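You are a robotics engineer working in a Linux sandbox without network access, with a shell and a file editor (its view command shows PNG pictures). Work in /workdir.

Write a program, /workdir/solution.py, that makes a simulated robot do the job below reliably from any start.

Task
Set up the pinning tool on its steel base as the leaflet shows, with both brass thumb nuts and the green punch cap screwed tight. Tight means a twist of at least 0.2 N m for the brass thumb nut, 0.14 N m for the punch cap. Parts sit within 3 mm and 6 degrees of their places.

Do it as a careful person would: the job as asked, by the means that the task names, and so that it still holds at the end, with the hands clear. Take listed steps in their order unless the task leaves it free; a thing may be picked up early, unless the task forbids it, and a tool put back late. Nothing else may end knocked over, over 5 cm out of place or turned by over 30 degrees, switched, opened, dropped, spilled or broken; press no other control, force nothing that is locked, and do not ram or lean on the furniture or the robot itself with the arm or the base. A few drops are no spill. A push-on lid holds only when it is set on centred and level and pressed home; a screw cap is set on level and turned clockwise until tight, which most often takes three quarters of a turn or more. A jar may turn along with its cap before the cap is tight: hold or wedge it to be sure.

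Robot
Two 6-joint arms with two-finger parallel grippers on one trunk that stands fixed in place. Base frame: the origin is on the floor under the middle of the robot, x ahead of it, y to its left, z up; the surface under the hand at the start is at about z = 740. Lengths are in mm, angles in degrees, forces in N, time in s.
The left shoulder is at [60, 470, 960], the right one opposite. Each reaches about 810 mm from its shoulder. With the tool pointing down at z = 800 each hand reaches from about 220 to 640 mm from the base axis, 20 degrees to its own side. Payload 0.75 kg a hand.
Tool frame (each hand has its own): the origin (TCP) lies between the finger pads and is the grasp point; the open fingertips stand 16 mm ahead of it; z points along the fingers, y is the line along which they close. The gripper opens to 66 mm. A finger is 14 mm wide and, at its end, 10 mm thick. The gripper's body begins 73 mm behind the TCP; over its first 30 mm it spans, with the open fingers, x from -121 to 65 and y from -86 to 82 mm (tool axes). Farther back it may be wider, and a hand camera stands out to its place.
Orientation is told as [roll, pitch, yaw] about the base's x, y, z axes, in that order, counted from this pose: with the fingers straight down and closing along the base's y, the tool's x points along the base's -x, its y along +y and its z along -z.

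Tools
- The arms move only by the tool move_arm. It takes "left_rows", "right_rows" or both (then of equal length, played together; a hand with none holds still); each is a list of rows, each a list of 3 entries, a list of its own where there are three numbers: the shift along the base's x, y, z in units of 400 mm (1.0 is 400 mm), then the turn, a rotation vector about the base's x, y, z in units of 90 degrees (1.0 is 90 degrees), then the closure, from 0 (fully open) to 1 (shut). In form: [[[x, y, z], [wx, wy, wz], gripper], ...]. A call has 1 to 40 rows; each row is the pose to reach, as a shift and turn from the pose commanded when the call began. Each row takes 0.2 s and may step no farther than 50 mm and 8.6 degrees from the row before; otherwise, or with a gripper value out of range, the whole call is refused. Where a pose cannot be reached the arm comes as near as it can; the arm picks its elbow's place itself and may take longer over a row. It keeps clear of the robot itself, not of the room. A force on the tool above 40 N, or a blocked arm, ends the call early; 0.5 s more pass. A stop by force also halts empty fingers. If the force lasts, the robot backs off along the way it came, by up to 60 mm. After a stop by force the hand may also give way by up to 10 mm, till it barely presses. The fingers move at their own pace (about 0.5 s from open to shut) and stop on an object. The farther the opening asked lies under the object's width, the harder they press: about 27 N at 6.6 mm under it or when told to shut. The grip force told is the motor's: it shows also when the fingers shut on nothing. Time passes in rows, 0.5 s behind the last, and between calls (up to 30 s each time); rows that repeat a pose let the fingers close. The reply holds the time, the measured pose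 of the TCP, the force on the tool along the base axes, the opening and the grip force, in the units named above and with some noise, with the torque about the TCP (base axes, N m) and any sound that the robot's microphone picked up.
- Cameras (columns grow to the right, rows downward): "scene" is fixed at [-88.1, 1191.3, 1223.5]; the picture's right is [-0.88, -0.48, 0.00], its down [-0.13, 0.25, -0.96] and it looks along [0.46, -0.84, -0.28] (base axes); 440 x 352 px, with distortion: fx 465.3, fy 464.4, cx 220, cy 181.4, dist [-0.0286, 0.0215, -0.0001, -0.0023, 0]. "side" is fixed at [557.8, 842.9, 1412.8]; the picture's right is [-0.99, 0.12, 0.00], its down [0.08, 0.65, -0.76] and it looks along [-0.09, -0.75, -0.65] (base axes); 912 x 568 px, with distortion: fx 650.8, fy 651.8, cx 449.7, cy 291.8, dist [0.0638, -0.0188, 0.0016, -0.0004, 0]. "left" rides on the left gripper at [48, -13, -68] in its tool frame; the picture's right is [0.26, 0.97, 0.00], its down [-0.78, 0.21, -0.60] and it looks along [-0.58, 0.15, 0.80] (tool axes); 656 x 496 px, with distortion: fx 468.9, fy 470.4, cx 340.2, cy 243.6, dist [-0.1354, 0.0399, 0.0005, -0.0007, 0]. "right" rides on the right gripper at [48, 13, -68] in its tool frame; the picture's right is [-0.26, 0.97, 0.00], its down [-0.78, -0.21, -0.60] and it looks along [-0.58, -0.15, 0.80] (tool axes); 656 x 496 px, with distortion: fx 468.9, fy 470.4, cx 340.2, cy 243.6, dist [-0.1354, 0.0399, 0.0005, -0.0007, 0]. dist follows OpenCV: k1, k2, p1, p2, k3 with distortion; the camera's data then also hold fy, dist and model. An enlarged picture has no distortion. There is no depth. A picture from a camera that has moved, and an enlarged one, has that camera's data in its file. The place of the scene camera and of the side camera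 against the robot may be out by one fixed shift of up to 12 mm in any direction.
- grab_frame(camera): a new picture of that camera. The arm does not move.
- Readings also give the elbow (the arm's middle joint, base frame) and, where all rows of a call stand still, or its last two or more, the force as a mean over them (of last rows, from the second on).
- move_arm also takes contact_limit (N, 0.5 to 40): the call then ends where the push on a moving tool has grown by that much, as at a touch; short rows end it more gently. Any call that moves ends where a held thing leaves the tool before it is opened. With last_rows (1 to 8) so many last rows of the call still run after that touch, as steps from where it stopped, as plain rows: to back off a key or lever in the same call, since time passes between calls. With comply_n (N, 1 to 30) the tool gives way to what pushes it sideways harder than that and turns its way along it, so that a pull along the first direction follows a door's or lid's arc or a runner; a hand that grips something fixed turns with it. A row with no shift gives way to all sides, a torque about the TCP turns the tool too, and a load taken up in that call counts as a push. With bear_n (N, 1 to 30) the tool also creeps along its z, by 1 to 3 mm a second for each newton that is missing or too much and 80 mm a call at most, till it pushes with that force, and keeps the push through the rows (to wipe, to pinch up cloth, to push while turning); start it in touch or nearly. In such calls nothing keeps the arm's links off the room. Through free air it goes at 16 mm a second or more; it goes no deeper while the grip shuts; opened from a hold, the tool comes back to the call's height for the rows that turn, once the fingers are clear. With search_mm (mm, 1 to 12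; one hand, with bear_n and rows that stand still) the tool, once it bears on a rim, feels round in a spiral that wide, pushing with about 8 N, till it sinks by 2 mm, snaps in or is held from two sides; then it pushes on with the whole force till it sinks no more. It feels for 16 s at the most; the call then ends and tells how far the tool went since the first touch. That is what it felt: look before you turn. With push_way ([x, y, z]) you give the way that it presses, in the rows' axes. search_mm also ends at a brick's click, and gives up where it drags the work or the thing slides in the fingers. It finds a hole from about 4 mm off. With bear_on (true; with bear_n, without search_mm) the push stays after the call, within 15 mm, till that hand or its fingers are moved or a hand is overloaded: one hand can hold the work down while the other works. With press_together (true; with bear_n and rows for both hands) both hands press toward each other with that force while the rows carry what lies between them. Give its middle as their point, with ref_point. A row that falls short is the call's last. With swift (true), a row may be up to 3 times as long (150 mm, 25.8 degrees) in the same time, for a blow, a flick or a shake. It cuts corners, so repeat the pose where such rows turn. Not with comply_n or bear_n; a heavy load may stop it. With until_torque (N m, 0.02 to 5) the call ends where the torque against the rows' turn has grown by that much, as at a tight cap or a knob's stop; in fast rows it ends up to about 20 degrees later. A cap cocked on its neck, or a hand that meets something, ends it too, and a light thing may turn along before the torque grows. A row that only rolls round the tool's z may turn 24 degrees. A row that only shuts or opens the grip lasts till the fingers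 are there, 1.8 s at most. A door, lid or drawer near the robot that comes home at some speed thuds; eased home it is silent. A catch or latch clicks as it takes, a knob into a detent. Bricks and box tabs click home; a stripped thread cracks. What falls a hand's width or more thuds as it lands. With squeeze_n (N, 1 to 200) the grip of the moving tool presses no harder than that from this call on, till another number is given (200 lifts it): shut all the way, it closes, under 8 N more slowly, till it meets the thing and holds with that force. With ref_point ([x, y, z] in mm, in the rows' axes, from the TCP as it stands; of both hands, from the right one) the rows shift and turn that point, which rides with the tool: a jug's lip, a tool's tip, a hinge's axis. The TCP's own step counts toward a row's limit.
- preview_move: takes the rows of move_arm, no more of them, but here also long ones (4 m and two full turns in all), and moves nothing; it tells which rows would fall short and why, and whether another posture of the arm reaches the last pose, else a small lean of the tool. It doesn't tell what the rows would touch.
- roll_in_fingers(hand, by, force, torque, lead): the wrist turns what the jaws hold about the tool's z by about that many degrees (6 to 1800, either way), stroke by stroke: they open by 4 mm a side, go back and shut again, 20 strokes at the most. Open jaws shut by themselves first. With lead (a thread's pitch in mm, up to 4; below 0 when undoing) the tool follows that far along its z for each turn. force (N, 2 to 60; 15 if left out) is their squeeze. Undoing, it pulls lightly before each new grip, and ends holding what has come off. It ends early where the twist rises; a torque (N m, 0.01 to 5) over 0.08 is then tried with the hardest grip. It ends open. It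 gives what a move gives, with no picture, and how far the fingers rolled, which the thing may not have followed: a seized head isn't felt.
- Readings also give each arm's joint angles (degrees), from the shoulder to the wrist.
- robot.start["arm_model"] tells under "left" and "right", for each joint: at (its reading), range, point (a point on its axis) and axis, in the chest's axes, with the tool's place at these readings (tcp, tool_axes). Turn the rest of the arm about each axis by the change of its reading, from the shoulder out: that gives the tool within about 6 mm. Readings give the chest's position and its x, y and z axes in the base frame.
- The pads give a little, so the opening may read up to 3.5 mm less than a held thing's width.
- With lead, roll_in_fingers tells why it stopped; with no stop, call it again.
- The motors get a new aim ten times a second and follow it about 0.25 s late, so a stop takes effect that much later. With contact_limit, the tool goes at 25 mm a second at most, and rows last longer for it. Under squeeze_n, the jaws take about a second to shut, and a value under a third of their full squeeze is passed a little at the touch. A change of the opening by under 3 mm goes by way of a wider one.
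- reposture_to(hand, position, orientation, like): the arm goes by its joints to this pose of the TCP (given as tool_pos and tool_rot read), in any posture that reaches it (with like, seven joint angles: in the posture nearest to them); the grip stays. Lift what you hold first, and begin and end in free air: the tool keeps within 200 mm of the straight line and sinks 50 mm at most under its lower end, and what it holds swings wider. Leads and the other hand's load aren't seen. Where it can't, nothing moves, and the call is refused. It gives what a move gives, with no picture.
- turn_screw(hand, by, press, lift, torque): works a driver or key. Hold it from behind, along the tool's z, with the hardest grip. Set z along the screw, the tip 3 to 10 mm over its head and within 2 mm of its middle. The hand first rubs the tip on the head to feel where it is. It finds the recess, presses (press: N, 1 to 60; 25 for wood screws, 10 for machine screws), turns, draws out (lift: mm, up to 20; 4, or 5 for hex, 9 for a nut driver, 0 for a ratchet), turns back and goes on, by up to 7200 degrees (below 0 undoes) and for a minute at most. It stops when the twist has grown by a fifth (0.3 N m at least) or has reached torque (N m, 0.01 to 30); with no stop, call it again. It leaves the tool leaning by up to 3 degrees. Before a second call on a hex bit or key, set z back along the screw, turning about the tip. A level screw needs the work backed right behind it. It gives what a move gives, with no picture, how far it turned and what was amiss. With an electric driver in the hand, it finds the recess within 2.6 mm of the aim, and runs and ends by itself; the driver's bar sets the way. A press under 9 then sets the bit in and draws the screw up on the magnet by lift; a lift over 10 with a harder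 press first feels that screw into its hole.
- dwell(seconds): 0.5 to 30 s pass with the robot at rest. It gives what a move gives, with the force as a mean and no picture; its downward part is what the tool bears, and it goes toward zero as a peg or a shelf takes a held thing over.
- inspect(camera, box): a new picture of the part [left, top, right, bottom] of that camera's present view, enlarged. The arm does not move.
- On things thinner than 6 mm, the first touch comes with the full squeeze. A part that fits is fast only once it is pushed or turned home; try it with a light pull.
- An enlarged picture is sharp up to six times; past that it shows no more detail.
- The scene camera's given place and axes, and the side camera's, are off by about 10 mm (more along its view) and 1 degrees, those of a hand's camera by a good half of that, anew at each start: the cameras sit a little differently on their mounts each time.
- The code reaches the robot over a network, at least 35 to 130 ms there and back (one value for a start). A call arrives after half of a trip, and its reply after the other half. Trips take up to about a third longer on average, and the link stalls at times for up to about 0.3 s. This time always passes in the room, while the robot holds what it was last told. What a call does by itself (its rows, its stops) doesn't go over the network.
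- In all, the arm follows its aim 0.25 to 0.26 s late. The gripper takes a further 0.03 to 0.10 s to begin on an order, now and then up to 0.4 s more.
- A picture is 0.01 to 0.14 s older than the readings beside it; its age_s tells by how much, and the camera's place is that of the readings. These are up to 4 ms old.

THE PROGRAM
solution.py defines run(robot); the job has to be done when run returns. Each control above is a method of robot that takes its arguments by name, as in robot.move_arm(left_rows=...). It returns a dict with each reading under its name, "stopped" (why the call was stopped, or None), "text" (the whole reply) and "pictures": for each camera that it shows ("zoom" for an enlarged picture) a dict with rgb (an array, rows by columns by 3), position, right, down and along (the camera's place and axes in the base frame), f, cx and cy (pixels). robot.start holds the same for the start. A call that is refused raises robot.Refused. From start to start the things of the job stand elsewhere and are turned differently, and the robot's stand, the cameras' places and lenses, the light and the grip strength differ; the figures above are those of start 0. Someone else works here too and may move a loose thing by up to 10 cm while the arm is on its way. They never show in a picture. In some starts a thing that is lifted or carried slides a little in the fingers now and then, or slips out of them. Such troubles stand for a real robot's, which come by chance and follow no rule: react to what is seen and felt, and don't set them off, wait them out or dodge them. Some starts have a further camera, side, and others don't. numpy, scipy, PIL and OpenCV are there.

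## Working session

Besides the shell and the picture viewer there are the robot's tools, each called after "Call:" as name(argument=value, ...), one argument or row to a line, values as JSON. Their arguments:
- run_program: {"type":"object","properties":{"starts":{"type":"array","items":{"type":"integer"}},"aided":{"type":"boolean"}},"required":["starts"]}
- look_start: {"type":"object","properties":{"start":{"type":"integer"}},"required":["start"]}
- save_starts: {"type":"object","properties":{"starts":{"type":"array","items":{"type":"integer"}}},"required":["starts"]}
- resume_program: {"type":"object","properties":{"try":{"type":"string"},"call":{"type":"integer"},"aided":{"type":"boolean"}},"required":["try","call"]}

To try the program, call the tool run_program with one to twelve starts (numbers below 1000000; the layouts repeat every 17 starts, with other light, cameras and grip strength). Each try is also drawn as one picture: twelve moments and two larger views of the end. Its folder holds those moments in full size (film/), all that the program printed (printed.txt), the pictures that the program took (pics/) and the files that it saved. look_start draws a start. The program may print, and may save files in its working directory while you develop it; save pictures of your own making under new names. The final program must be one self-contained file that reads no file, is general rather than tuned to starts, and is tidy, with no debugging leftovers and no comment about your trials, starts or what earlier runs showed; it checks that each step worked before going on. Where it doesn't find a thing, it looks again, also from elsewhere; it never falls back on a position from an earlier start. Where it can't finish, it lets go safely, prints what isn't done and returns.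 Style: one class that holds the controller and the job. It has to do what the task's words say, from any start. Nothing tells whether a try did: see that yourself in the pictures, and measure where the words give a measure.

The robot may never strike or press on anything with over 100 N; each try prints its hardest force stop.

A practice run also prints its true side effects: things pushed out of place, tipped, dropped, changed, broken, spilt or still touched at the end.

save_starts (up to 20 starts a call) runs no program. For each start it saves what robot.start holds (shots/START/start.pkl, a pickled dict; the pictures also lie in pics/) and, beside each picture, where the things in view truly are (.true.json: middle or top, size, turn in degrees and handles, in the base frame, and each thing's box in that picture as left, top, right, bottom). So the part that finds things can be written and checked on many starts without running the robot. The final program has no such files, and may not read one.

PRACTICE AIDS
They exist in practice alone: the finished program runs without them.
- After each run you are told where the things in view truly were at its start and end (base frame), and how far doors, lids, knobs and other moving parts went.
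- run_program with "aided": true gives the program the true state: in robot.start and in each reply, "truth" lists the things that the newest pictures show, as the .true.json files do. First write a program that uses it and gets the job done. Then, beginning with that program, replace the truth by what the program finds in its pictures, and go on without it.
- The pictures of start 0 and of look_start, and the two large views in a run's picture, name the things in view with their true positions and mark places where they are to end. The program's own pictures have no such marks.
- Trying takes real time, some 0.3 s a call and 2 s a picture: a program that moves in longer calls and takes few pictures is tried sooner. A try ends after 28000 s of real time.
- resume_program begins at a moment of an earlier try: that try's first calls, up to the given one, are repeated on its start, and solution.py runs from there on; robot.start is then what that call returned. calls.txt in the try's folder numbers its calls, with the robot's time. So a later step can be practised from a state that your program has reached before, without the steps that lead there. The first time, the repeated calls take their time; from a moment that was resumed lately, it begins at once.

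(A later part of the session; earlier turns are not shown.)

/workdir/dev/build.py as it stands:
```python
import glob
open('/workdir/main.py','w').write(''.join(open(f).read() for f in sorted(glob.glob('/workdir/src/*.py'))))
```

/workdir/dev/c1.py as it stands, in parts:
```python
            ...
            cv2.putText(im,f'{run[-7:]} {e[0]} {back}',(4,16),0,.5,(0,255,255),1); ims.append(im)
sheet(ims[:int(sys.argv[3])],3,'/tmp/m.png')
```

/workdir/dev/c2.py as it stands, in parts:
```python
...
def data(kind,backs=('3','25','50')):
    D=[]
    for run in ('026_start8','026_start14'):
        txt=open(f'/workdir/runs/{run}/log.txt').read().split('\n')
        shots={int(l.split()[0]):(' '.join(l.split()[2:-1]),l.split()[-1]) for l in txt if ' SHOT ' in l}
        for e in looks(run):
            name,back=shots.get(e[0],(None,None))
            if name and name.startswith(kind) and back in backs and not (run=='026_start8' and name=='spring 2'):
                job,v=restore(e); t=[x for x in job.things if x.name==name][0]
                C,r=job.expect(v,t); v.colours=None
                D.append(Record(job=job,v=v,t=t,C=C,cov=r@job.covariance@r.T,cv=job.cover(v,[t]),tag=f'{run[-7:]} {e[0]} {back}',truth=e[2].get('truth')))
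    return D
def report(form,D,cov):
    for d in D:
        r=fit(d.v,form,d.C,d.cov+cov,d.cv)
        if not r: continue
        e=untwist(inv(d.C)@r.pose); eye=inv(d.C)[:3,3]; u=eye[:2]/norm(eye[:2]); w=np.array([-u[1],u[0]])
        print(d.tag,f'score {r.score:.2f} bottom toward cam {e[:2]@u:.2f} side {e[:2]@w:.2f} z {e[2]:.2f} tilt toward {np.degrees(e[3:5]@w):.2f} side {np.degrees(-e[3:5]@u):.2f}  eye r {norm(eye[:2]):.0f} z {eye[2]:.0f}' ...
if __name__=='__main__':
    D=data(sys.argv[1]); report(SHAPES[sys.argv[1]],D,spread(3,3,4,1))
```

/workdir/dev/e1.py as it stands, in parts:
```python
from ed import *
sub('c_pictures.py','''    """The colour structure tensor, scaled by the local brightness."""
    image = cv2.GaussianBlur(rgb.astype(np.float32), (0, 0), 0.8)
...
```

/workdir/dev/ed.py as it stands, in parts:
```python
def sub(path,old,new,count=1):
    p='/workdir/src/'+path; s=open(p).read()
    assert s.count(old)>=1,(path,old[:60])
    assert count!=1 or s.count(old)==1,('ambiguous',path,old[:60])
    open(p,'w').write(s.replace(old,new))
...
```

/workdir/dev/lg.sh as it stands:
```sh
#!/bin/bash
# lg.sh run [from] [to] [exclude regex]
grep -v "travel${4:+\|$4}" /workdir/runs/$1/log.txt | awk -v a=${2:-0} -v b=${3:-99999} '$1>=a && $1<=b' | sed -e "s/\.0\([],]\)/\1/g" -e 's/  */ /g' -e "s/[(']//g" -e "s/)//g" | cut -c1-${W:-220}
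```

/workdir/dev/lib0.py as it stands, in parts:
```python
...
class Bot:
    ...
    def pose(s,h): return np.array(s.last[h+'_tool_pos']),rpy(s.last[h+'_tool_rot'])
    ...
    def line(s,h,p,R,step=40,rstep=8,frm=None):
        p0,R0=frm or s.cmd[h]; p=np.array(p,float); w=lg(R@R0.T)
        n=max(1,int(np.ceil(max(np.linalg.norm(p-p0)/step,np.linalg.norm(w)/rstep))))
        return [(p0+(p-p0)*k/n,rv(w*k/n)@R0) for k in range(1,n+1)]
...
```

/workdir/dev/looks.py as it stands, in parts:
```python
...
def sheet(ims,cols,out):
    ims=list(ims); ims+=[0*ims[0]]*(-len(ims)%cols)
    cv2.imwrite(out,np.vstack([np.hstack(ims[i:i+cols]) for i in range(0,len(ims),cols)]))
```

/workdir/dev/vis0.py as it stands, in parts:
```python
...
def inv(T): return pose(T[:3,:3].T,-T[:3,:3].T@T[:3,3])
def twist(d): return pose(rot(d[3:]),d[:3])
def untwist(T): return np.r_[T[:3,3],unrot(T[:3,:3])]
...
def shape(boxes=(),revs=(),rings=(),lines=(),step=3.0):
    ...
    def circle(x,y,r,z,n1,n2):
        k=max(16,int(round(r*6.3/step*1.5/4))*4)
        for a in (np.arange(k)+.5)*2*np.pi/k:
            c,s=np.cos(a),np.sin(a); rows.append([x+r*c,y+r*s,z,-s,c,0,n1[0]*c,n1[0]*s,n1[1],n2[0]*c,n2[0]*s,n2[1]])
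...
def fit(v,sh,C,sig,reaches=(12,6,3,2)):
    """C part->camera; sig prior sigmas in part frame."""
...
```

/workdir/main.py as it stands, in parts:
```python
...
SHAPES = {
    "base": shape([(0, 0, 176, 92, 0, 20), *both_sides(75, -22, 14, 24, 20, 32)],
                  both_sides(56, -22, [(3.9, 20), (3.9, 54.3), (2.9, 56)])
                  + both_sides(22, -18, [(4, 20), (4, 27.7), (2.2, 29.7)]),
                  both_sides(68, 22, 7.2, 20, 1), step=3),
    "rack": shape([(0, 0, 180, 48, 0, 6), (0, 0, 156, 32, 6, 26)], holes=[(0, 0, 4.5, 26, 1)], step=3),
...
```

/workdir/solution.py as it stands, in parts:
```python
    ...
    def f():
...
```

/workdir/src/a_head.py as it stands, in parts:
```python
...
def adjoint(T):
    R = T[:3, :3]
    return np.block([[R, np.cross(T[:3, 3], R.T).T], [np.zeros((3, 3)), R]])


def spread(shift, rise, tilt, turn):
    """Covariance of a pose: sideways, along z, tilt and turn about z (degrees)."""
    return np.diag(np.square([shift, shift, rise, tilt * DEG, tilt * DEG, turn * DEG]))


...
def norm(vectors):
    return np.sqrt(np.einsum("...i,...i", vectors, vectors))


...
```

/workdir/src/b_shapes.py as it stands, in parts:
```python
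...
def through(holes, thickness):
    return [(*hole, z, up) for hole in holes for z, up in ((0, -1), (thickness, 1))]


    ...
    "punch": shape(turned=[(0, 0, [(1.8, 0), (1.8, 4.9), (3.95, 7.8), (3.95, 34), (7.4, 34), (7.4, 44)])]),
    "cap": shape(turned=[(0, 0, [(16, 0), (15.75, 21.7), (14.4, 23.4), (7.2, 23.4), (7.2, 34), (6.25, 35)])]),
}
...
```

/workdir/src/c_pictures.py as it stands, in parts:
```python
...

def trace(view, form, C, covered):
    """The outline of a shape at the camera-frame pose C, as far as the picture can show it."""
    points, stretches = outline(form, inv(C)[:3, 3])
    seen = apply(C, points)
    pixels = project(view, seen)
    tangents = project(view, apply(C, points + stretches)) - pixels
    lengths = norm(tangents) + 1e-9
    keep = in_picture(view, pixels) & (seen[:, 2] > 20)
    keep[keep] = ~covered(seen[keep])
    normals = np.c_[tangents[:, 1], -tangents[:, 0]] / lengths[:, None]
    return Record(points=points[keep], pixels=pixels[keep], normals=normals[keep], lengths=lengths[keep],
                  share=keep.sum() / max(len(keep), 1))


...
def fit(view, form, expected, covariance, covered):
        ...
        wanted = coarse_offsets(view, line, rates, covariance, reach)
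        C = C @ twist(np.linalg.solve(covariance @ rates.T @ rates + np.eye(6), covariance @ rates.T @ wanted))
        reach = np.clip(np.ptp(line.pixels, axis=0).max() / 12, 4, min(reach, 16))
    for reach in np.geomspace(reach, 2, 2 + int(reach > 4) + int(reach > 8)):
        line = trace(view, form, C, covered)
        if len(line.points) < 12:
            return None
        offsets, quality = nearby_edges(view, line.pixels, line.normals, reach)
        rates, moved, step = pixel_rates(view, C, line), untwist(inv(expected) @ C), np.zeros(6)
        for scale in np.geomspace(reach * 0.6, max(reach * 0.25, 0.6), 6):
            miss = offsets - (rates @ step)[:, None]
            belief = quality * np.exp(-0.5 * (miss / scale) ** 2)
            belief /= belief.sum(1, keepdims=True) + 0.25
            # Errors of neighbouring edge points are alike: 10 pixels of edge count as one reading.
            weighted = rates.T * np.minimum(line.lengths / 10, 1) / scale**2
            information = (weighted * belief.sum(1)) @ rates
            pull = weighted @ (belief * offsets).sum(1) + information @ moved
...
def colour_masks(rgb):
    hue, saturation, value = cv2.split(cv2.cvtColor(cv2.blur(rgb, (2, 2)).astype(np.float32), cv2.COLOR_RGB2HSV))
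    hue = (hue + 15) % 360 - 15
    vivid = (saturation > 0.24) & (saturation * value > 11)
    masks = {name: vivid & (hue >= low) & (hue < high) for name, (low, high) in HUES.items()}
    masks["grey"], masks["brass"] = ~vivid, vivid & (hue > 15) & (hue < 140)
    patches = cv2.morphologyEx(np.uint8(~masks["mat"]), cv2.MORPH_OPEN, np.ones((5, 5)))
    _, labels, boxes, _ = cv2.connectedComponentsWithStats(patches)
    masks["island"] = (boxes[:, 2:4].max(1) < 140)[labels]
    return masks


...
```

View /tmp/m2.png

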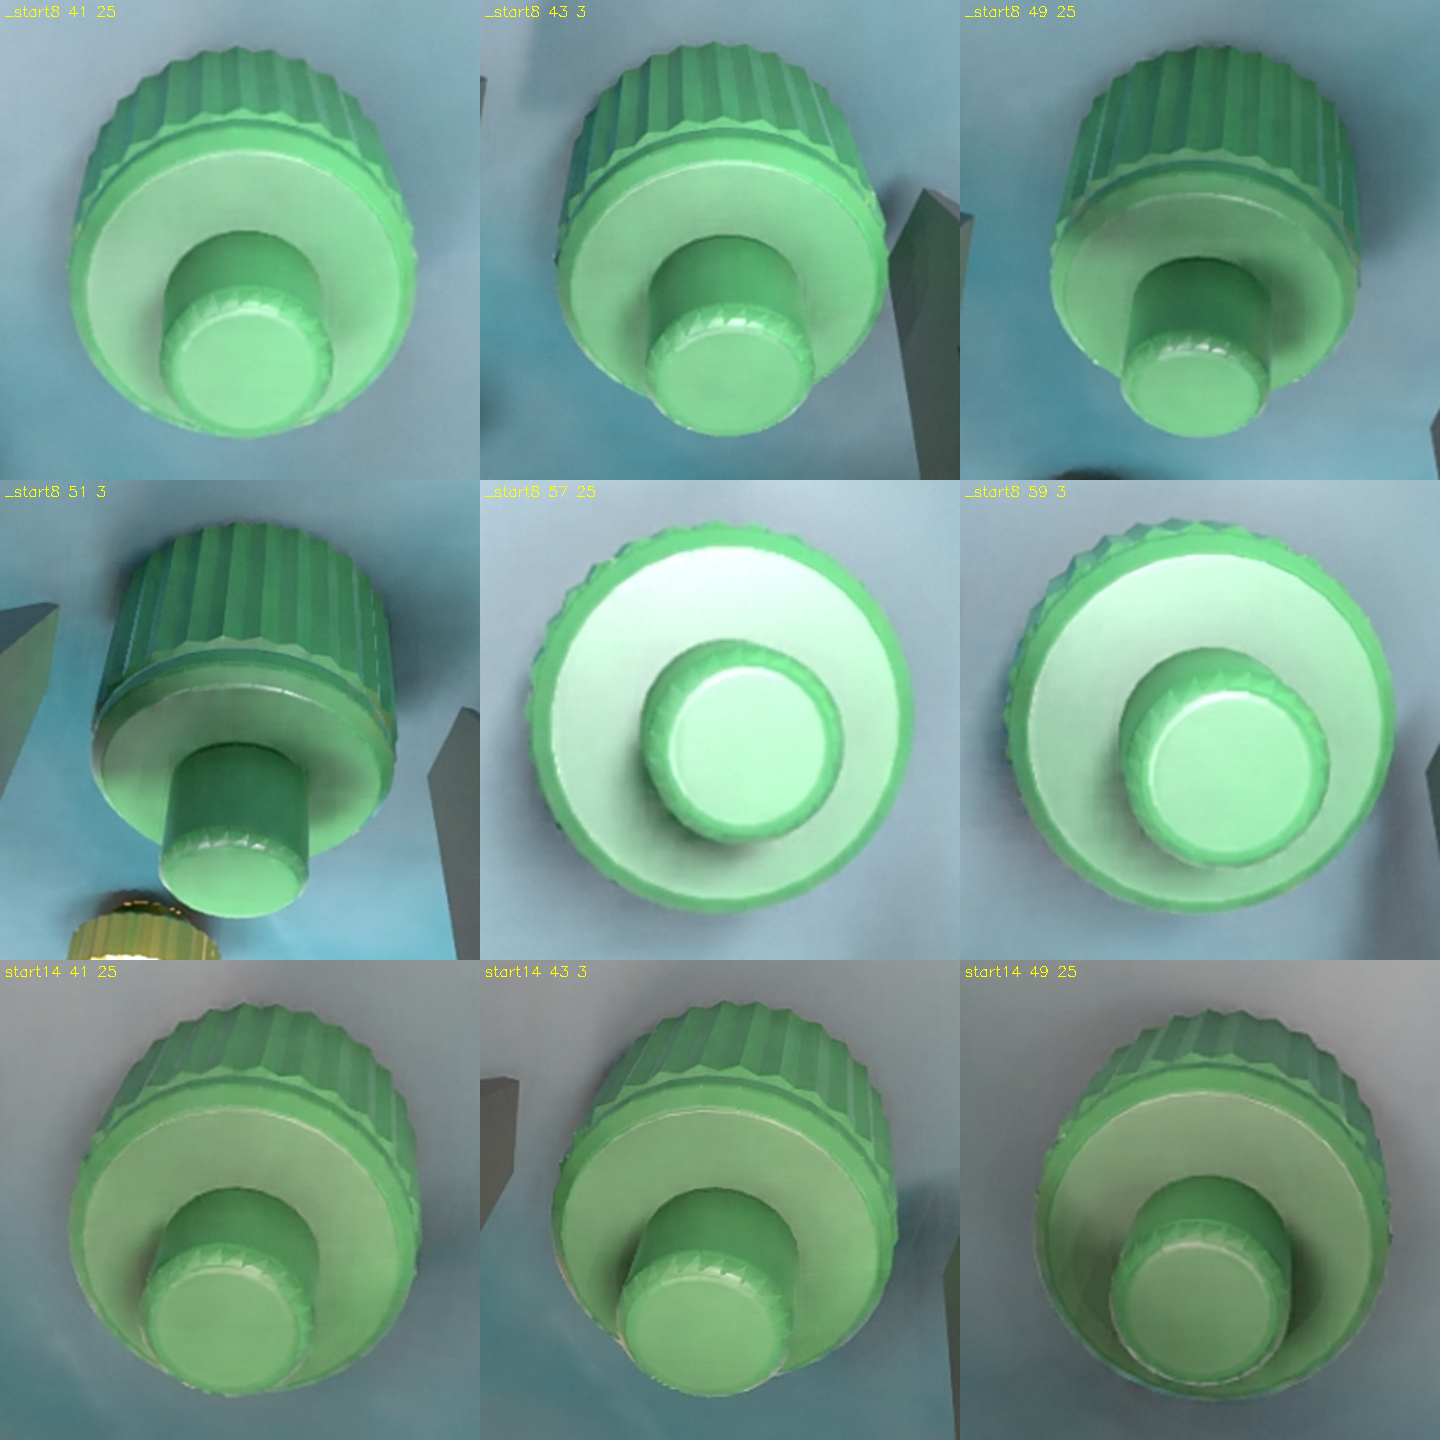

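```bash
cd /workdir/dev; cat > c3.py <<'E'
from c2 import *
FAM={
'cap':(lambda p: shape(turned=[(0,0,[(p[0],0),(p[1],p[2]),(p[3],p[4]),(p[5],p[4]),(p[5],p[7]-p[6]),(p[5]-p[6],p[7])])]),[15.6,15.3,21.4,14.0,23,7.0,1.1,35]),
'spring':(lambda p: shape(turned=[(0,0,[(p[2],0),(p[0],p[3])])],holes=[(0,0,p[1],p[3],1),(0,0,p[1],0,-1)]),[10.8,6.6,10.6,40]),
}
kind=sys.argv[1]; D=data(kind,('3','25')); f,p=FAM[kind]; p=np.array(p,float)
tight=spread(.5,.1,.1,1)
def sc(form): return np.mean([(lambda r: r.score if r else 0)(fit(d.v,form,d.C,d.cov+tight,d.cv)) for d in D])
print('now',sc(SHAPES[kind])); best=sc(f(p)); print(best)
for st in(.4,.2,.1):
    for _ in range(2):
        for i in range(len(p)):
            for sg in(1,-1):
                q=p.copy(); q[i]+=sg*st
                s=sc(f(q))
                if s>best+.0005: best,p=s,q; break
    print(p,best,flush=True)
report(f(p),data(kind),spread(3,3,4,1))
E
(python3 c3.py cap > /tmp/cap.txt &  python3 c3.py spring > /tmp/spring.txt; wait); cut -c1-110 /tmp/cap.txt /tmp/spring.txt
```

```text
now 0.5827090888352272
0.6526993436333175
[15.6 15.3 21.8 14.  23.4  7.   1.1 35. ] 0.7044863921577845
[15.6 15.3 22.  14.  23.4  7.   1.1 35. ] 0.7058885770173311
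[15.6 15.4 21.8 13.9 23.4  7.   1.1 35. ] 0.7155556582552495
_start8 39 50 score 0.82 bottom toward cam -0.10 side -0.17 z -0.74 tilt toward -0.08 side 0.23  eye r 46 z 13
_start8 41 25 score 0.73 bottom toward cam -0.29 side -0.05 z -0.64 tilt toward 0.13 side 0.01  eye r 47 z 109
_start8 43 3 score 0.70 bottom toward cam -0.24 side -0.12 z -0.49 tilt toward 0.22 side -0.02  eye r 48 z 88 
_start8 47 50 score 0.76 bottom toward cam -0.37 side -0.10 z -0.54 tilt toward 0.26 side 0.08  eye r 78 z 119
_start8 49 25 score 0.71 bottom toward cam -0.37 side -0.13 z -0.55 tilt toward 0.17 side 0.10  eye r 70 z 96 
_start8 51 3 score 0.68 bottom toward cam -0.35 side -0.03 z -0.52 tilt toward 0.40 side 0.15  eye r 64 z 74 [
_start8 55 50 score 0.84 bottom toward cam 0.19 side -0.33 z -0.30 tilt toward -0.39 side 0.34  eye r 15 z 144
_start8 57 25 score 0.81 bottom toward cam 0.31 side -0.28 z -0.53 tilt toward -0.43 side 0.15  eye r 18 z 121
_start8 59 3 score 0.79 bottom toward cam 0.31 side -0.26 z -0.55 tilt toward -0.25 side 0.13  eye r 21 z 100 
start14 39 50 score 0.83 bottom toward cam 0.16 side 0.03 z -0.69 tilt toward -0.11 side -0.10  eye r 45 z 135
start14 41 25 score 0.71 bottom toward cam -0.02 side 0.03 z -0.60 tilt toward -0.07 side -0.25  eye r 48 z 10
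start14 43 3 score 0.70 bottom toward cam 0.10 side 0.01 z -0.28 tilt toward 0.06 side -0.01  eye r 43 z 89 [0
start14 47 50 score 0.79 bottom toward cam 0.17 side -0.20 z -0.96 tilt toward -0.48 side -0.17  eye r 37 z 13
start14 49 25 score 0.74 bottom toward cam -0.25 side -0.71 z -1.34 tilt toward -0.72 side -0.09  eye r 38 z 1
start14 51 3 score 0.76 bottom toward cam -0.34 side -1.23 z -0.52 tilt toward 0.11 side -0.12  eye r 39 z 91 
start14 55 50 score 0.72 bottom toward cam 0.15 side 0.73 z -0.45 tilt toward 0.11 side -0.62  eye r 89 z 109 
start14 57 25 score 0.71 bottom toward cam 0.43 side 0.77 z -0.39 tilt toward 0.27 side -0.52  eye r 78 z 86 [
start14 59 3 score 0.66 bottom toward cam 0.44 side 0.95 z -0.39 tilt toward 0.48 side -0.82  eye r 71 z 66 [0
now 0.821568849423882
0.79516905550933
[10.8  6.6 10.6 40.8] 0.8232523850509987
[10.8  6.6 10.4 40.8] 0.8288424622613492
[10.9  6.7 10.5 40.9] 0.851200506171642
_start8 63 50 score 0.88 bottom toward cam -1.38 side -0.25 z -0.52 tilt toward 2.12 side 0.77  eye r 47 z 146
_start8 65 25 score 0.80 bottom toward cam -1.82 side -0.52 z -0.97 tilt toward 2.51 side 1.02  eye r 46 z 123
_start8 67 3 score 0.71 bottom toward cam -1.25 side 0.04 z -0.78 tilt toward 2.03 side 0.21  eye r 47 z 100 [
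_start8 71 50 score 0.94 bottom toward cam 0.52 side -0.46 z 1.02 tilt toward -0.34 side 0.10  eye r 18 z 156 
_start8 73 25 score 0.93 bottom toward cam 0.79 side -0.72 z 0.82 tilt toward -0.51 side 0.55  eye r 16 z 134 
_start8 75 3 score 0.87 bottom toward cam 0.05 side -0.62 z 0.27 tilt toward 0.60 side 0.67  eye r 19 z 113 [0
_start8 79 50 score 0.85 bottom toward cam 0.89 side -0.10 z -0.10 tilt toward 0.93 side 0.05  eye r 84 z 127 
_start8 81 25 score 0.71 bottom toward cam 0.47 side 0.01 z -0.87 tilt toward 0.46 side -0.08  eye r 74 z 103 
_start8 83 3 score 0.68 bottom toward cam 0.73 side -0.06 z -1.14 tilt toward -0.06 side 0.07  eye r 68 z 83 [
start14 63 50 score 0.86 bottom toward cam -1.79 side -0.06 z -1.11 tilt toward 2.62 side 0.40  eye r 44 z 146
start14 65 25 score 0.77 bottom toward cam -2.55 side -0.34 z -1.68 tilt toward 3.05 side 0.80  eye r 46 z 121
start14 67 3 score 0.65 bottom toward cam -2.47 side 0.32 z -1.77 tilt toward 3.24 side -0.03  eye r 44 z 100 
start14 71 50 score 0.85 bottom toward cam -2.01 side -0.60 z -1.26 tilt toward 2.92 side 1.02  eye r 37 z 150
start14 73 25 score 0.80 bottom toward cam -2.22 side 0.69 z -1.56 tilt toward 3.08 side -0.92  eye r 39 z 125
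start14 75 3 score 0.73 bottom toward cam -2.38 side -0.24 z -1.64 tilt toward 3.41 side 0.32  eye r 41 z 102 
start14 79 50 score 0.85 bottom toward cam -1.91 side -1.02 z -1.17 tilt toward 3.13 side 1.01  eye r 52 z 144
start14 81 25 score 0.74 bottom toward cam -2.39 side -1.18 z -1.51 tilt toward 3.57 side 1.07  eye r 52 z 119
start14 83 3 score 0.66 bottom toward cam -1.21 side -1.22 z -1.29 tilt toward 2.69 side 1.08  eye r 49 z 97 [
start14 87 50 score 0.86 bottom toward cam -2.17 side 0.11 z -0.92 tilt toward 3.05 side -0.40  eye r 44 z 148
start14 89 25 score 0.86 bottom toward cam -0.92 side -0.15 z -0.53 tilt toward 1.83 side -0.06  eye r 44 z 12
start14 91 3 score 0.82 bottom toward cam -0.90 side -0.20 z -0.77 tilt toward 1.75 side -0.00  eye r 44 z 99 
start14 95 50 score 0.85 bottom toward cam -2.19 side 0.05 z -1.05 tilt toward 2.96 side -0.19  eye r 35 z 149
start14 97 25 score 0.86 bottom toward cam -1.05 side 0.04 z -0.92 tilt toward 1.63 side -0.16  eye r 40 z 125
start14 99 3 score 0.86 bottom toward cam -0.95 side -0.16 z -0.96 tilt toward 1.70 side 0.08  eye r 40 z 103 
start14 103 50 score 0.88 bottom toward cam -1.38 side 0.04 z -0.87 tilt toward 1.94 side -0.21  eye r 52 z 14
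start14 105 25 score 0.84 bottom toward cam -1.56 side 0.07 z -1.07 tilt toward 2.04 side -0.19  eye r 51 z 11
start14 107 3 score 0.54 bottom toward cam -3.74 side 0.02 z -1.76 tilt toward 4.15 side 0.04  eye r 48 z 97 [
```

```bash
cd /workdir/dev; cat > c4.py <<'E'
from c2 import *
def show(d,form,C,tag,px=700):
    v=d.v; line=trace(v,form,C,d.cv)
    c=(line.pixels.min(0)+line.pixels.max(0))/2; sz=int(np.ptp(line.pixels,axis=0).max()*.56+4); sc=px/2/sz
    im=cv2.copyMakeBorder((255*(v.rgb[...,::-1]/255.)**.8).astype(np.uint8),300,300,300,300,cv2.BORDER_CONSTANT); x,y=(c+300).astype(int)
    im=cv2.resize(im[y-sz:y+sz,x-sz:x+sz],(px,px),interpolation=cv2.INTER_CUBIC)
    for u in line.pixels: cv2.circle(im,tuple(((u+300-[x-sz,y-sz]+.5)*sc).astype(int).tolist()),2,(255,0,255),-1)
    cv2.putText(im,f'{d.tag} {tag}',(4,16),0,.5,(0,255,255),1); return im
if __name__=='__main__':
    D=data('spring',('3',)); form=SHAPES['spring']; ims=[]
    for d in (D[0],D[4]):
        for cov in (spread(.5,.1,.1,1),spread(3,3,4,1)):
            r=fit(d.v,form,d.C,d.cov+cov,d.cv); ims.append(show(d,form,r.pose,f'{r.score:.2f}'))
    sheet(ims,2,'/tmp/m.png')
E
python3 c4.py
```

```text
(no output)
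```

View /tmp/m.png

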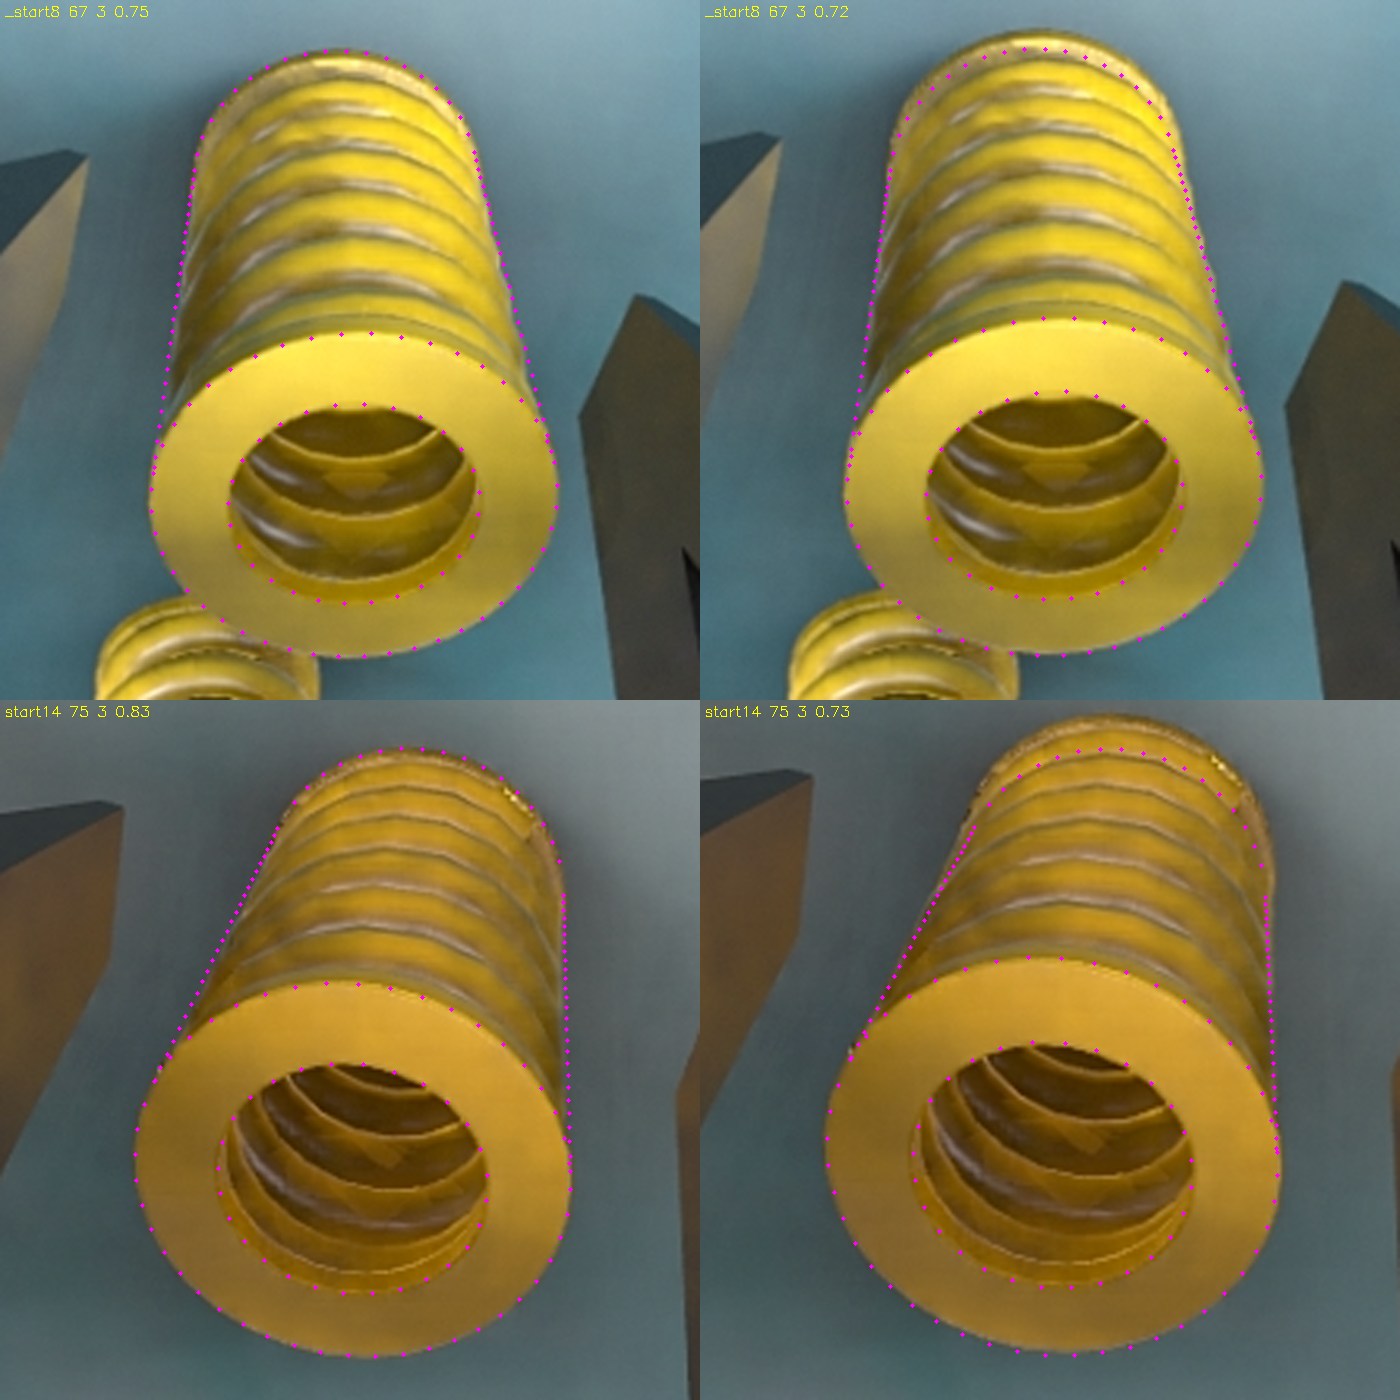

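```bash
cd /workdir/dev; cat > /tmp/e.py <<'E'
from ed import *
sub('b_shapes','[(16, 0), (15.75, 21.7), (14.4, 23.4), (7.2, 23.4), (7.2, 34), (6.25, 35)]','[(15.55, 0), (15.3, 21.8), (13.85, 23.4), (7, 23.4), (7, 33.9), (5.9, 35)]')
sub('c_pictures','''def trace(view, form, C, covered):''','''def on_rim(mask, pixels, normals, offsets, quality):
    """The qualities again, but where one of the edges is the rim of the mask, the others count less."""
    sides = [cv2.remap(mask, np.float32(pixels[:, None] + (offsets + step)[..., None] * normals[:, None]), None,
                       cv2.INTER_LINEAR) for step in (-2.5, 2.5)]
    rim = np.abs(sides[0] - sides[1]) * quality
    return quality * (1 - 0.9 * (rim.max(1, keepdims=True) - rim))


def trace(view, form, C, covered):''')
sub('c_pictures','''        rates, moved, step = pixel_rates''','''        if form is SHAPES["spring"]:
            quality = on_rim(view.colours["coils"], line.pixels, line.normals, offsets, quality)
        rates, moved, step = pixel_rates''')
sub('c_pictures','''    return masks
''','''    masks["coils"] = cv2.morphologyEx(np.float32(masks["yellow"]), cv2.MORPH_CLOSE, np.ones((7, 7)))
    return masks
''')
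E
cp /tmp/e.py e_tmp.py; cat ed.py; python3 e_tmp.py; cd ..; python3 dev/build.py; cd dev; sed -i 's/; v.colours=None//' c2.py; python3 c2.py spring | cut -c1-110
```

```text
def sub(path,old,new,count=1):
    p='/workdir/src/'+path; s=open(p).read()
    assert s.count(old)>=1,(path,old[:60])
    assert count!=1 or s.count(old)==1,('ambiguous',path,old[:60])
    open(p,'w').write(s.replace(old,new))
def between(path,a,b,new):
    p='/workdir/src/'+path; s=open(p).read(); i=s.index(a); j=s.index(b,i+1) if b else len(s)
    open(p,'w').write(s[:i]+new+s[j:])
_start8 63 50 score 0.92 bottom toward cam -0.05 side 0.23 z 0.65 tilt toward 0.41 side 0.07  eye r 47 z 146 [
_start8 65 25 score 0.82 bottom toward cam -1.61 side 0.10 z -0.06 tilt toward 2.30 side 0.13  eye r 46 z 123 
_start8 67 3 score 0.72 bottom toward cam -1.32 side 0.43 z 0.05 tilt toward 2.08 side -0.37  eye r 47 z 100 [
_start8 71 50 score 0.91 bottom toward cam 0.12 side -0.48 z 1.69 tilt toward 0.18 side 0.12  eye r 18 z 156 [
_start8 73 25 score 0.89 bottom toward cam 0.36 side -0.73 z 1.49 tilt toward 0.03 side 0.57  eye r 16 z 134 [
_start8 75 3 score 0.85 bottom toward cam -0.35 side -0.49 z 0.95 tilt toward 1.12 side 0.50  eye r 19 z 113 [
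_start8 79 50 score 0.82 bottom toward cam 0.71 side -0.09 z 0.53 tilt toward 0.86 side 0.04  eye r 84 z 127 [
_start8 81 25 score 0.77 bottom toward cam 0.25 side -0.00 z -0.48 tilt toward -0.28 side -0.03  eye r 74 z 10
_start8 83 3 score 0.67 bottom toward cam -0.67 side -0.08 z -0.85 tilt toward 0.62 side 0.08  eye r 68 z 83 [
start14 63 50 score 0.87 bottom toward cam -2.16 side -0.07 z -0.56 tilt toward 2.98 side 0.44  eye r 44 z 146
start14 65 25 score 0.77 bottom toward cam -2.88 side -0.04 z -0.97 tilt toward 3.42 side 0.40  eye r 46 z 121
start14 67 3 score 0.78 bottom toward cam -1.33 side 0.26 z -0.65 tilt toward 1.94 side 0.05  eye r 44 z 100 [
start14 71 50 score 0.85 bottom toward cam -2.24 side -0.19 z -0.57 tilt toward 3.22 side 0.46  eye r 37 z 150
start14 73 25 score 0.85 bottom toward cam -0.29 side 0.02 z -0.18 tilt toward 0.71 side 0.02  eye r 39 z 125 
start14 75 3 score 0.73 bottom toward cam -2.62 side -0.16 z -0.94 tilt toward 3.66 side 0.23  eye r 41 z 102 
start14 79 50 score 0.85 bottom toward cam -2.05 side -0.69 z -0.46 tilt toward 3.26 side 0.56  eye r 52 z 144
start14 81 25 score 0.74 bottom toward cam -2.34 side -0.71 z -0.67 tilt toward 3.54 side 0.43  eye r 52 z 119
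start14 83 3 score 0.64 bottom toward cam -1.39 side -0.80 z -0.51 tilt toward 2.86 side 0.49  eye r 49 z 97 [
start14 87 50 score 0.86 bottom toward cam -2.46 side -0.21 z -0.29 tilt toward 3.37 side 0.07  eye r 44 z 148
start14 89 25 score 0.87 bottom toward cam -1.25 side -0.28 z 0.09 tilt toward 2.12 side 0.14  eye r 44 z 120 
start14 91 3 score 0.82 bottom toward cam -1.19 side -0.24 z -0.09 tilt toward 1.98 side 0.06  eye r 44 z 99 [
start14 95 50 score 0.86 bottom toward cam -2.51 side -0.04 z -0.40 tilt toward 3.38 side -0.06  eye r 35 z 14
start14 97 25 score 0.88 bottom toward cam -1.32 side -0.17 z -0.27 tilt toward 1.87 side 0.17  eye r 40 z 125
start14 99 3 score 0.83 bottom toward cam -1.31 side -0.20 z -0.32 tilt toward 2.03 side 0.16  eye r 40 z 103 
start14 103 50 score 0.90 bottom toward cam -1.60 side -0.20 z -0.29 tilt toward 2.06 side 0.14  eye r 52 z 14
start14 105 25 score 0.86 bottom toward cam -1.88 side -0.06 z -0.49 tilt toward 2.25 side 0.01  eye r 51 z 11
start14 107 3 score 0.78 bottom toward cam -1.80 side 0.07 z -0.36 tilt toward 2.20 side -0.07  eye r 48 z 97 Traceback (most recent call last):
  File "/workdir/dev/e_tmp.py", line 2, in <module>
    sub('b_shapes','[(16, 0), (15.75, 21.7), (14.4, 23.4), (7.2, 23.4), (7.2, 34), (6.25, 35)]','[(15.55, 0), (15.3, 21.8), (13.85, 23.4), (7, 23.4), (7, 33.9), (5.9, 35)]')
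    ~~~^^^^^^^^^^^^^^^^^^^^^^^^^^^^^^^^^^^^^^^^^^^^^^^^^^^^^^^^^^^^^^^^^^^^^^^^^^^^^^^^^^^^^^^^^^^^^^^^^^^^^^^^^^^^^^^^^^^^^^^^^^^^^^^^^^^^^^^^^^^^^^^^^^^^^^^^^^^^^^^^^^^^^^
  File "/workdir/dev/ed.py", line 2, in sub
    p='/workdir/src/'+path; s=open(p).read()
                              ~~~~^^^
FileNotFoundError: [Errno 2] No such file or directory: '/workdir/src/b_shapes'
```

```bash
cd /workdir/dev; sed -i "s#p='/workdir/src/'+path;#p='/workdir/src/'+path.replace('.py','')+'.py';#" ed.py; python3 e_tmp.py; cd ..; python3 dev/build.py; cd dev; cat > c5.py <<'E'
from c2 import *
def ev(form,D,tag):
    rng=np.random.default_rng(0); out=[]
    for d in D:
        eye=inv(d.C)[:3,3]; u=eye[:2]/norm(eye[:2]); w=np.array([-u[1],u[0]])
        for k,cov in enumerate((spread(.7,.6,1,1),spread(3,3,4,1))):
            top=adjoint(pose(30*Z)); cov=top@cov@top.T
            for _ in range(2):
                r=fit(d.v,form,d.C@twist(rng.multivariate_normal(np.zeros(6),cov*.5)),d.cov+cov,d.cv)
                e=untwist(inv(d.C)@r.pose); out.append((k,r.score,e[:2]@u,e[:2]@w,e[2],np.degrees(e[3:5]@w)))
    out=np.array(out)
    for k in(0,1):
        o=out[out[:,0]==k,1:]; print(tag,k,'mean',o.mean(0),'sd',o.std(0),'bad',(norm(o[:,1:3])>1.5).mean().round(2))
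if __name__=='__main__':
    D=data('spring',('3','25'))
    base=SHAPES['spring']
    ev(Record(**vars(base)),D,'plain'); ev(base,D,'rim')
    for fl in(10.7,10.5):
        f=shape(turned=[(0,0,[(10.9,0),(10.9,40)])],holes=through([(0,0,6.75)],40)); f.flanks[:,2]=fl; f.solids[:,4:6]=fl
        ev(f,D,f'plain {fl}'); main.SHAPES['spring']=f; ev(f,D,f'rim {fl}')
E
grep -n "import" off.py | head; sed -i '1a import main' c5.py; python3 c5.py
```

```text
1:import sys,glob,pickle,json,time; sys.path[:0]=['/workdir','/workdir/dev']
2:from main import *
3:import main
4:from vis0 import grid
plain 0 mean [ 0.84 -0.09 -0.12  0.16  0.64] sd [0.06 0.65 0.26 0.53 0.66] bad 0.0
plain 1 mean [ 0.75 -2.03 -0.28 -0.46  2.73] sd [0.1  1.25 0.45 0.74 1.32] bad 0.69
rim 0 mean [ 0.84  0.2  -0.11  0.26  0.33] sd [0.06 0.38 0.26 0.46 0.25] bad 0.0
rim 1 mean [ 0.84 -0.05 -0.1   0.2   0.62] sd [0.06 0.84 0.27 0.53 1.  ] bad 0.08
plain 10.7 0 mean [ 0.88  0.14 -0.11  0.32  0.48] sd [0.06 0.5  0.31 0.42 0.46] bad 0.0
plain 10.7 1 mean [ 0.75 -1.47 -0.28 -0.19  2.28] sd [0.1  1.4  0.47 0.7  1.7 ] bad 0.47
rim 10.7 0 mean [ 0.88  0.25 -0.12  0.35  0.35] sd [0.05 0.37 0.36 0.42 0.22] bad 0.03
rim 10.7 1 mean [ 0.87  0.01 -0.12  0.32  0.71] sd [0.08 0.94 0.39 0.51 1.09] bad 0.08
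plain 10.5 0 mean [ 0.85  0.29 -0.15  0.46  0.45] sd [0.05 0.43 0.35 0.38 0.28] bad 0.0
plain 10.5 1 mean [ 0.74 -1.27 -0.24 -0.18  2.02] sd [0.1  1.42 0.63 0.78 1.42] bad 0.44
rim 10.5 0 mean [ 0.85  0.34 -0.12  0.49  0.45] sd [0.04 0.38 0.33 0.36 0.2 ] bad 0.0
rim 10.5 1 mean [ 0.84  0.19 -0.03  0.47  0.64] sd [0.06 0.84 0.36 0.47 0.84] bad 0.03
```

```bash
cd /workdir/dev; python3 - <<'E'
from c4 import *
D=data('punch'); print([t for t in D[0].truth if t['name']=='punch'])
f=lambda p: shape(turned=[(0,0,[(p[0],0),(p[0],p[1]),(p[2],p[3]),(p[2],p[4]),(p[5],p[4]),(p[5],44-p[6]),(p[5]-p[6],44)])])
p=np.array([1.8,4.9,3.95,7.8,34,7.2,.6]); tight=spread(1,1,1,1)
def sc(form): return np.mean([(lambda r: r.score if r else 0)(fit(d.v,form,d.C,d.cov+tight,d.cv)) for d in D])
print('now',sc(SHAPES['punch'])); best=sc(f(p)); print(best)
for st in(.4,.2,.1):
    for _ in range(2):
        for i in range(len(p)):
            for sg in(1,-1):
                q=p.copy(); q[i]+=sg*st
                if q[i]<.05: continue
                s=sc(f(q))
                if s>best+.0005: best,p=s,q; break
    print(p,best,flush=True)
report(f(p),D,spread(3,3,4,1))
ims=[]
for d in (D[2],D[5]):
    for form in (SHAPES['punch'],f(p)):
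        r=fit(d.v,form,d.C,d.cov+tight,d.cv); ims.append(show(d,form,r.pose,f'{r.score:.2f}',600))
sheet(ims,2,'/tmp/m.png')
E
```

```text
[{'name': 'punch', 'centre': [337.0, 337.0, 746.0], 'size': [15.0, 15.0, 44.0], 'yaw': -82.0, 'tilt': 82, 'foot_top_z': [735.0, 756.0]}]
now 0.7630698114702642
0.766857216853992
[ 1.8   4.5   3.95  7.8  34.    7.6   0.6 ] 0.7802678093353349
[ 1.8   4.7   3.95  7.8  34.2   7.4   0.2 ] 0.803585700899756
[ 1.8   4.7   3.95  7.9  34.2   7.4   0.3 ] 0.8062525826283066
_start8 111 50 score 0.79 bottom toward cam -0.92 side 0.45 z -1.46 tilt toward -1.09 side -0.45  eye r 120 z 99 [0.18 0.5  0.35]
_start8 113 25 score 0.78 bottom toward cam 0.88 side 0.70 z 0.14 tilt toward 1.32 side -0.88  eye r 93 z 97 [0.15 0.5  0.34]
_start8 115 3 score 0.78 bottom toward cam 1.06 side 0.81 z 0.77 tilt toward 1.11 side -0.83  eye r 71 z 95 [0.18 0.5  0.35]
start14 111 50 score 0.89 bottom toward cam -0.29 side -0.33 z -0.22 tilt toward -0.50 side 0.19  eye r 127 z 11 [0.27 0.18 0.19]
start14 113 25 score 0.84 bottom toward cam -1.23 side -0.35 z -0.10 tilt toward -0.90 side 0.21  eye r 105 z 9 [0.23 0.19 0.18]
start14 115 3 score 0.78 bottom toward cam -0.38 side -0.23 z -0.68 tilt toward 0.33 side -0.45  eye r 83 z 6 [0.2  0.21 0.18]
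```

```bash
cd /workdir; W=200 dev/lg.sh 025_start25 522 545 "steer"; echo; W=200 dev/lg.sh 025_start28 628 650 steer; echo; W=200 dev/lg.sh 025_start31 36 62 xxxx; echo; grep -n "" runs/025_start20/log.txt | awk -F'[: ]' '$2>=668 && $2<=682' | cut -c1-200
```

```text
522 align 2 [-1.04 0.15] -2.07
523 align 3 [-0.01 0.13] -1.33
523 seat [384.61 91.44 789.64] part [ 0.05 0.34 36.67 0.3 0.02 -0.25]
524 lower 0 4.83 [-1.02 0.3 ] [-2.9, 1.5, 0.8]
525 lower 0 1.16 [-1.8 -0.32] [-2.4, 1, 1.2]
526 lower 0 1.16 [-1.78 -0.44] [-2.8, 1.9, 1.3]
527 lower 0 12.20 [-1.29 -1.52] [-4.2, 2, 0.5]
528 lower 0 1.84 [-0.83 -1.68] [-3.9, 1.9, 0.9]
529 lower 0 1.59 [-1.24 -1. ] [2.6, -2.5, -0.8]
530 lower 3 -1.58 [-0.82 -1.22] [-4.3, 0.6, 1]
531 seated punch [-0.46 -9.21 -5.1 ]
534 doubt punch 0.78 0.93 [ 1.62 -0.46 -7.12 0.92 3.72 0.01]
534 look {base: 0.96, nut 2: 0.88, bar: 0.83, punch: 0.93}
534 unsure punch True 1.81 -6.90 3.74
536 doubt punch 0.78 0.85 [-0.05 -0.14 -1.67 -1.55 -0.49 0.01]
536 doubt punch 0.85 0.92 [-2.01 0.12 -6.43 -4.73 0.93 -0.05]
536 look {base: 0.98, nest: 0.9, nut 1: 0.82, nut 2: 0.88, pillar 1: 0.74, bar: 0.71, punch: 0.92}
536 unsure punch True 2.03 -6.41 4.85
538 look {nest: 0.83, nut 1: 0.91, pillar 1: 0.78, bar: 0.83, punch: 0.81}
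538 placed punch True 0.05 -0.13 0.03
538 TRUTH [base, [384, 81, 768], -19, 0, [740, 796], punch, [390, 93, 812], -48, 0, [790, 834]]
538 CHECKPOINT punch0 t 1081.90 cpu 142.88 MB 267
538 plan cap left 0.86 False [-32.91 25.95 118.13 0.01 30.97 1.91]
540 doubt cap 0.62 0.82 [ 2.21 -1.01 -3.6 0.5 0.16 -0.19]
540 look {rack: 0.87, cap: 0.82}
542 look {rack: 0.85, cap: 0.82}
545 gripped cap 30.30 31.60

629 look {rack: 0.83, pillar 1: 0.53, bar: 0.86, punch: 0.82, cap: 0.85}
629 align 0 [1.42 1.91] 0.97
630 align 1 [1.37 2.15] 0.68
631 align 2 [-0.05 0.28] 1.11
631 seat [393.92 140.29 789.02] part [-0.12 -0.57 39.11 -0.36 0.12 0.28]
632 lower 0 5.68 [0.23 0.62] [0.1, 0.4, 0.1]
633 lower 0 1.19 [0.46 1.11] [-1.5, 3.2, 1.3]
634 lower 0 0.79 [0.65 1.01] [-1.6, 2.6, 0.5]
635 lower 0 11.36 [1.19 1.05] [-1.7, 2.4, 0.8]
636 lower 0 0.15 [1.33 1.15] [-2.3, 3, 0.7]
637 seated punch [-0.85 -6.52 -3.46]
640 doubt punch 0.81 0.91 [-0.2 -0.34 -2.29 -0.01 1.62 -0.01]
640 doubt punch 0.91 0.96 [-2.8 -2.47 -0.7 -3.12 3.92 -0.05]
640 look {rack: 0.83, nest: 0.94, pillar 1: 0.72, bar: 0.86, punch: 0.96, cap: 0.84}
640 unsure punch True 3.85 -0.77 5.21
642 doubt punch 0.78 0.90 [-0.18 0.2 -2.19 2.1 -0.47 0. ]
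642 doubt punch 0.90 0.95 [ 0.53 3.19 -0.2 4.39 -1.42 0.06]
642 look {rack: 0.8, base: 0.99, nest: 0.87, pillar 1: 0.75, pillar 2: 0.76, bar: 0.85, punch: 0.95}
642 unsure punch True 3.29 -0.23 4.64
644 doubt punch 0.85 0.95 [ 2.24 1.88 -0.84 2.95 -4.53 -0. ]
644 look {base: 0.98, nest: 0.74, clamp 2: 0.89, nut 1: 0.84, nut 2: 0.91, pillar 2: 0.77, bar: 0.81, punch: 0.95}
644 placed punch True 2.95 -0.90 5.43
644 TRUTH [base, [384, 137, 768], -79, 0, [740, 796], punch, [400, 138, 812], 158, 0, [790, 834]]
644 CHECKPOINT punch0 t 1298.30 cpu 187.24 MB 267
644 plan cap left 0.87 False [-17.69 26.94 116.49 -0.32 30.89 -23.79]
646 doubt cap 0.61 0.78 [ 1.61 0.21 -3.23 -0.43 0.33 0.02]
646 look {rack: 0.86, cap: 0.78}
648 look {rack: 0.82, cap: 0.74}
650 gripped cap 30.00 31.60

38 look {nest: 0.8, nut 1: 0.76, nut 2: 0.81}
41 steer 2 0.38
42 look {nest: 0.8, nut 1: 0.68}
47 steer 4 11.38
48 gripped nest 0.00 58
50 TROUBLE the fingers did not close on the nest
50 TRUTH [base, [433, -40, 768], -100, 0, [740, 796], nest, [586, 1, 746], -12, 0, [740, 752], bush, [493, 101, 752], 145, 0, [740, 764], clamp, [335, -191, 744], -93, 0, [740, 749], pillar, [576, 268
50 CHECKPOINT recover t 116.50 cpu 41.35 MB 272
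51 plan nest left 31.40 False [-53.07 67.36 46.13 49.7 40.91 -68.65]
53 doubt nest 0.33 0.78 [ 1.7 3.65 0.19 -0.03 -0.24 -4.51]
53 look {rack: 0.78, base: 0.86, nest: 0.78, nut 1: 0.77, nut 2: 0.69}
58 steer 4 3.17
59 doubt nest 0.61 0.71 [ 0.46 0.82 0.01 -0.16 0.13 -0.6 ]
59 look {base: 1.0, nest: 0.71, nut 1: 0.7}

594:668 travel left [287.85 -36.57 807.78] 0 40 13.38
595:670 look {'bar': (0.71)}
596:671 steer 0 1.23
597:672 look {'bar': (0.68)}
598:673 steer 0 0.97
599:674 gripped bar 43.50 44
600:675 travel left [400.06  66.58 873.58] 170 100 -8.48
601:675 TROUBLE no clear way for the left hand
602:675 TRUTH [('base', [409.0, 89.0, 768.0], 177.0, 0, [740.0, 796.0]), ('nest', [410.0, 92.0, 766.0], 178.0, 0, [760.0, 772.0]), ('bush', [409.0, 75.0, 772.0], -103.0, 0, [760.0, 784.0]), ('clamp', 
603:675 CHECKPOINT recover t 1377.60 cpu 214.13 MB 307
604:677 travel left [281.83 -40.44 787.26] 0 0 0.99
605:679 look {'bar': (0.7)}
606:680 steer 1 0.35
607:681   lower 0 7.67 [-0.21 -0.06] [0.5, -0.5, -1.3]
608:682   lower 0 2.28 [-0.03  0.35] [-3.2, 4.0, 0.0]
```

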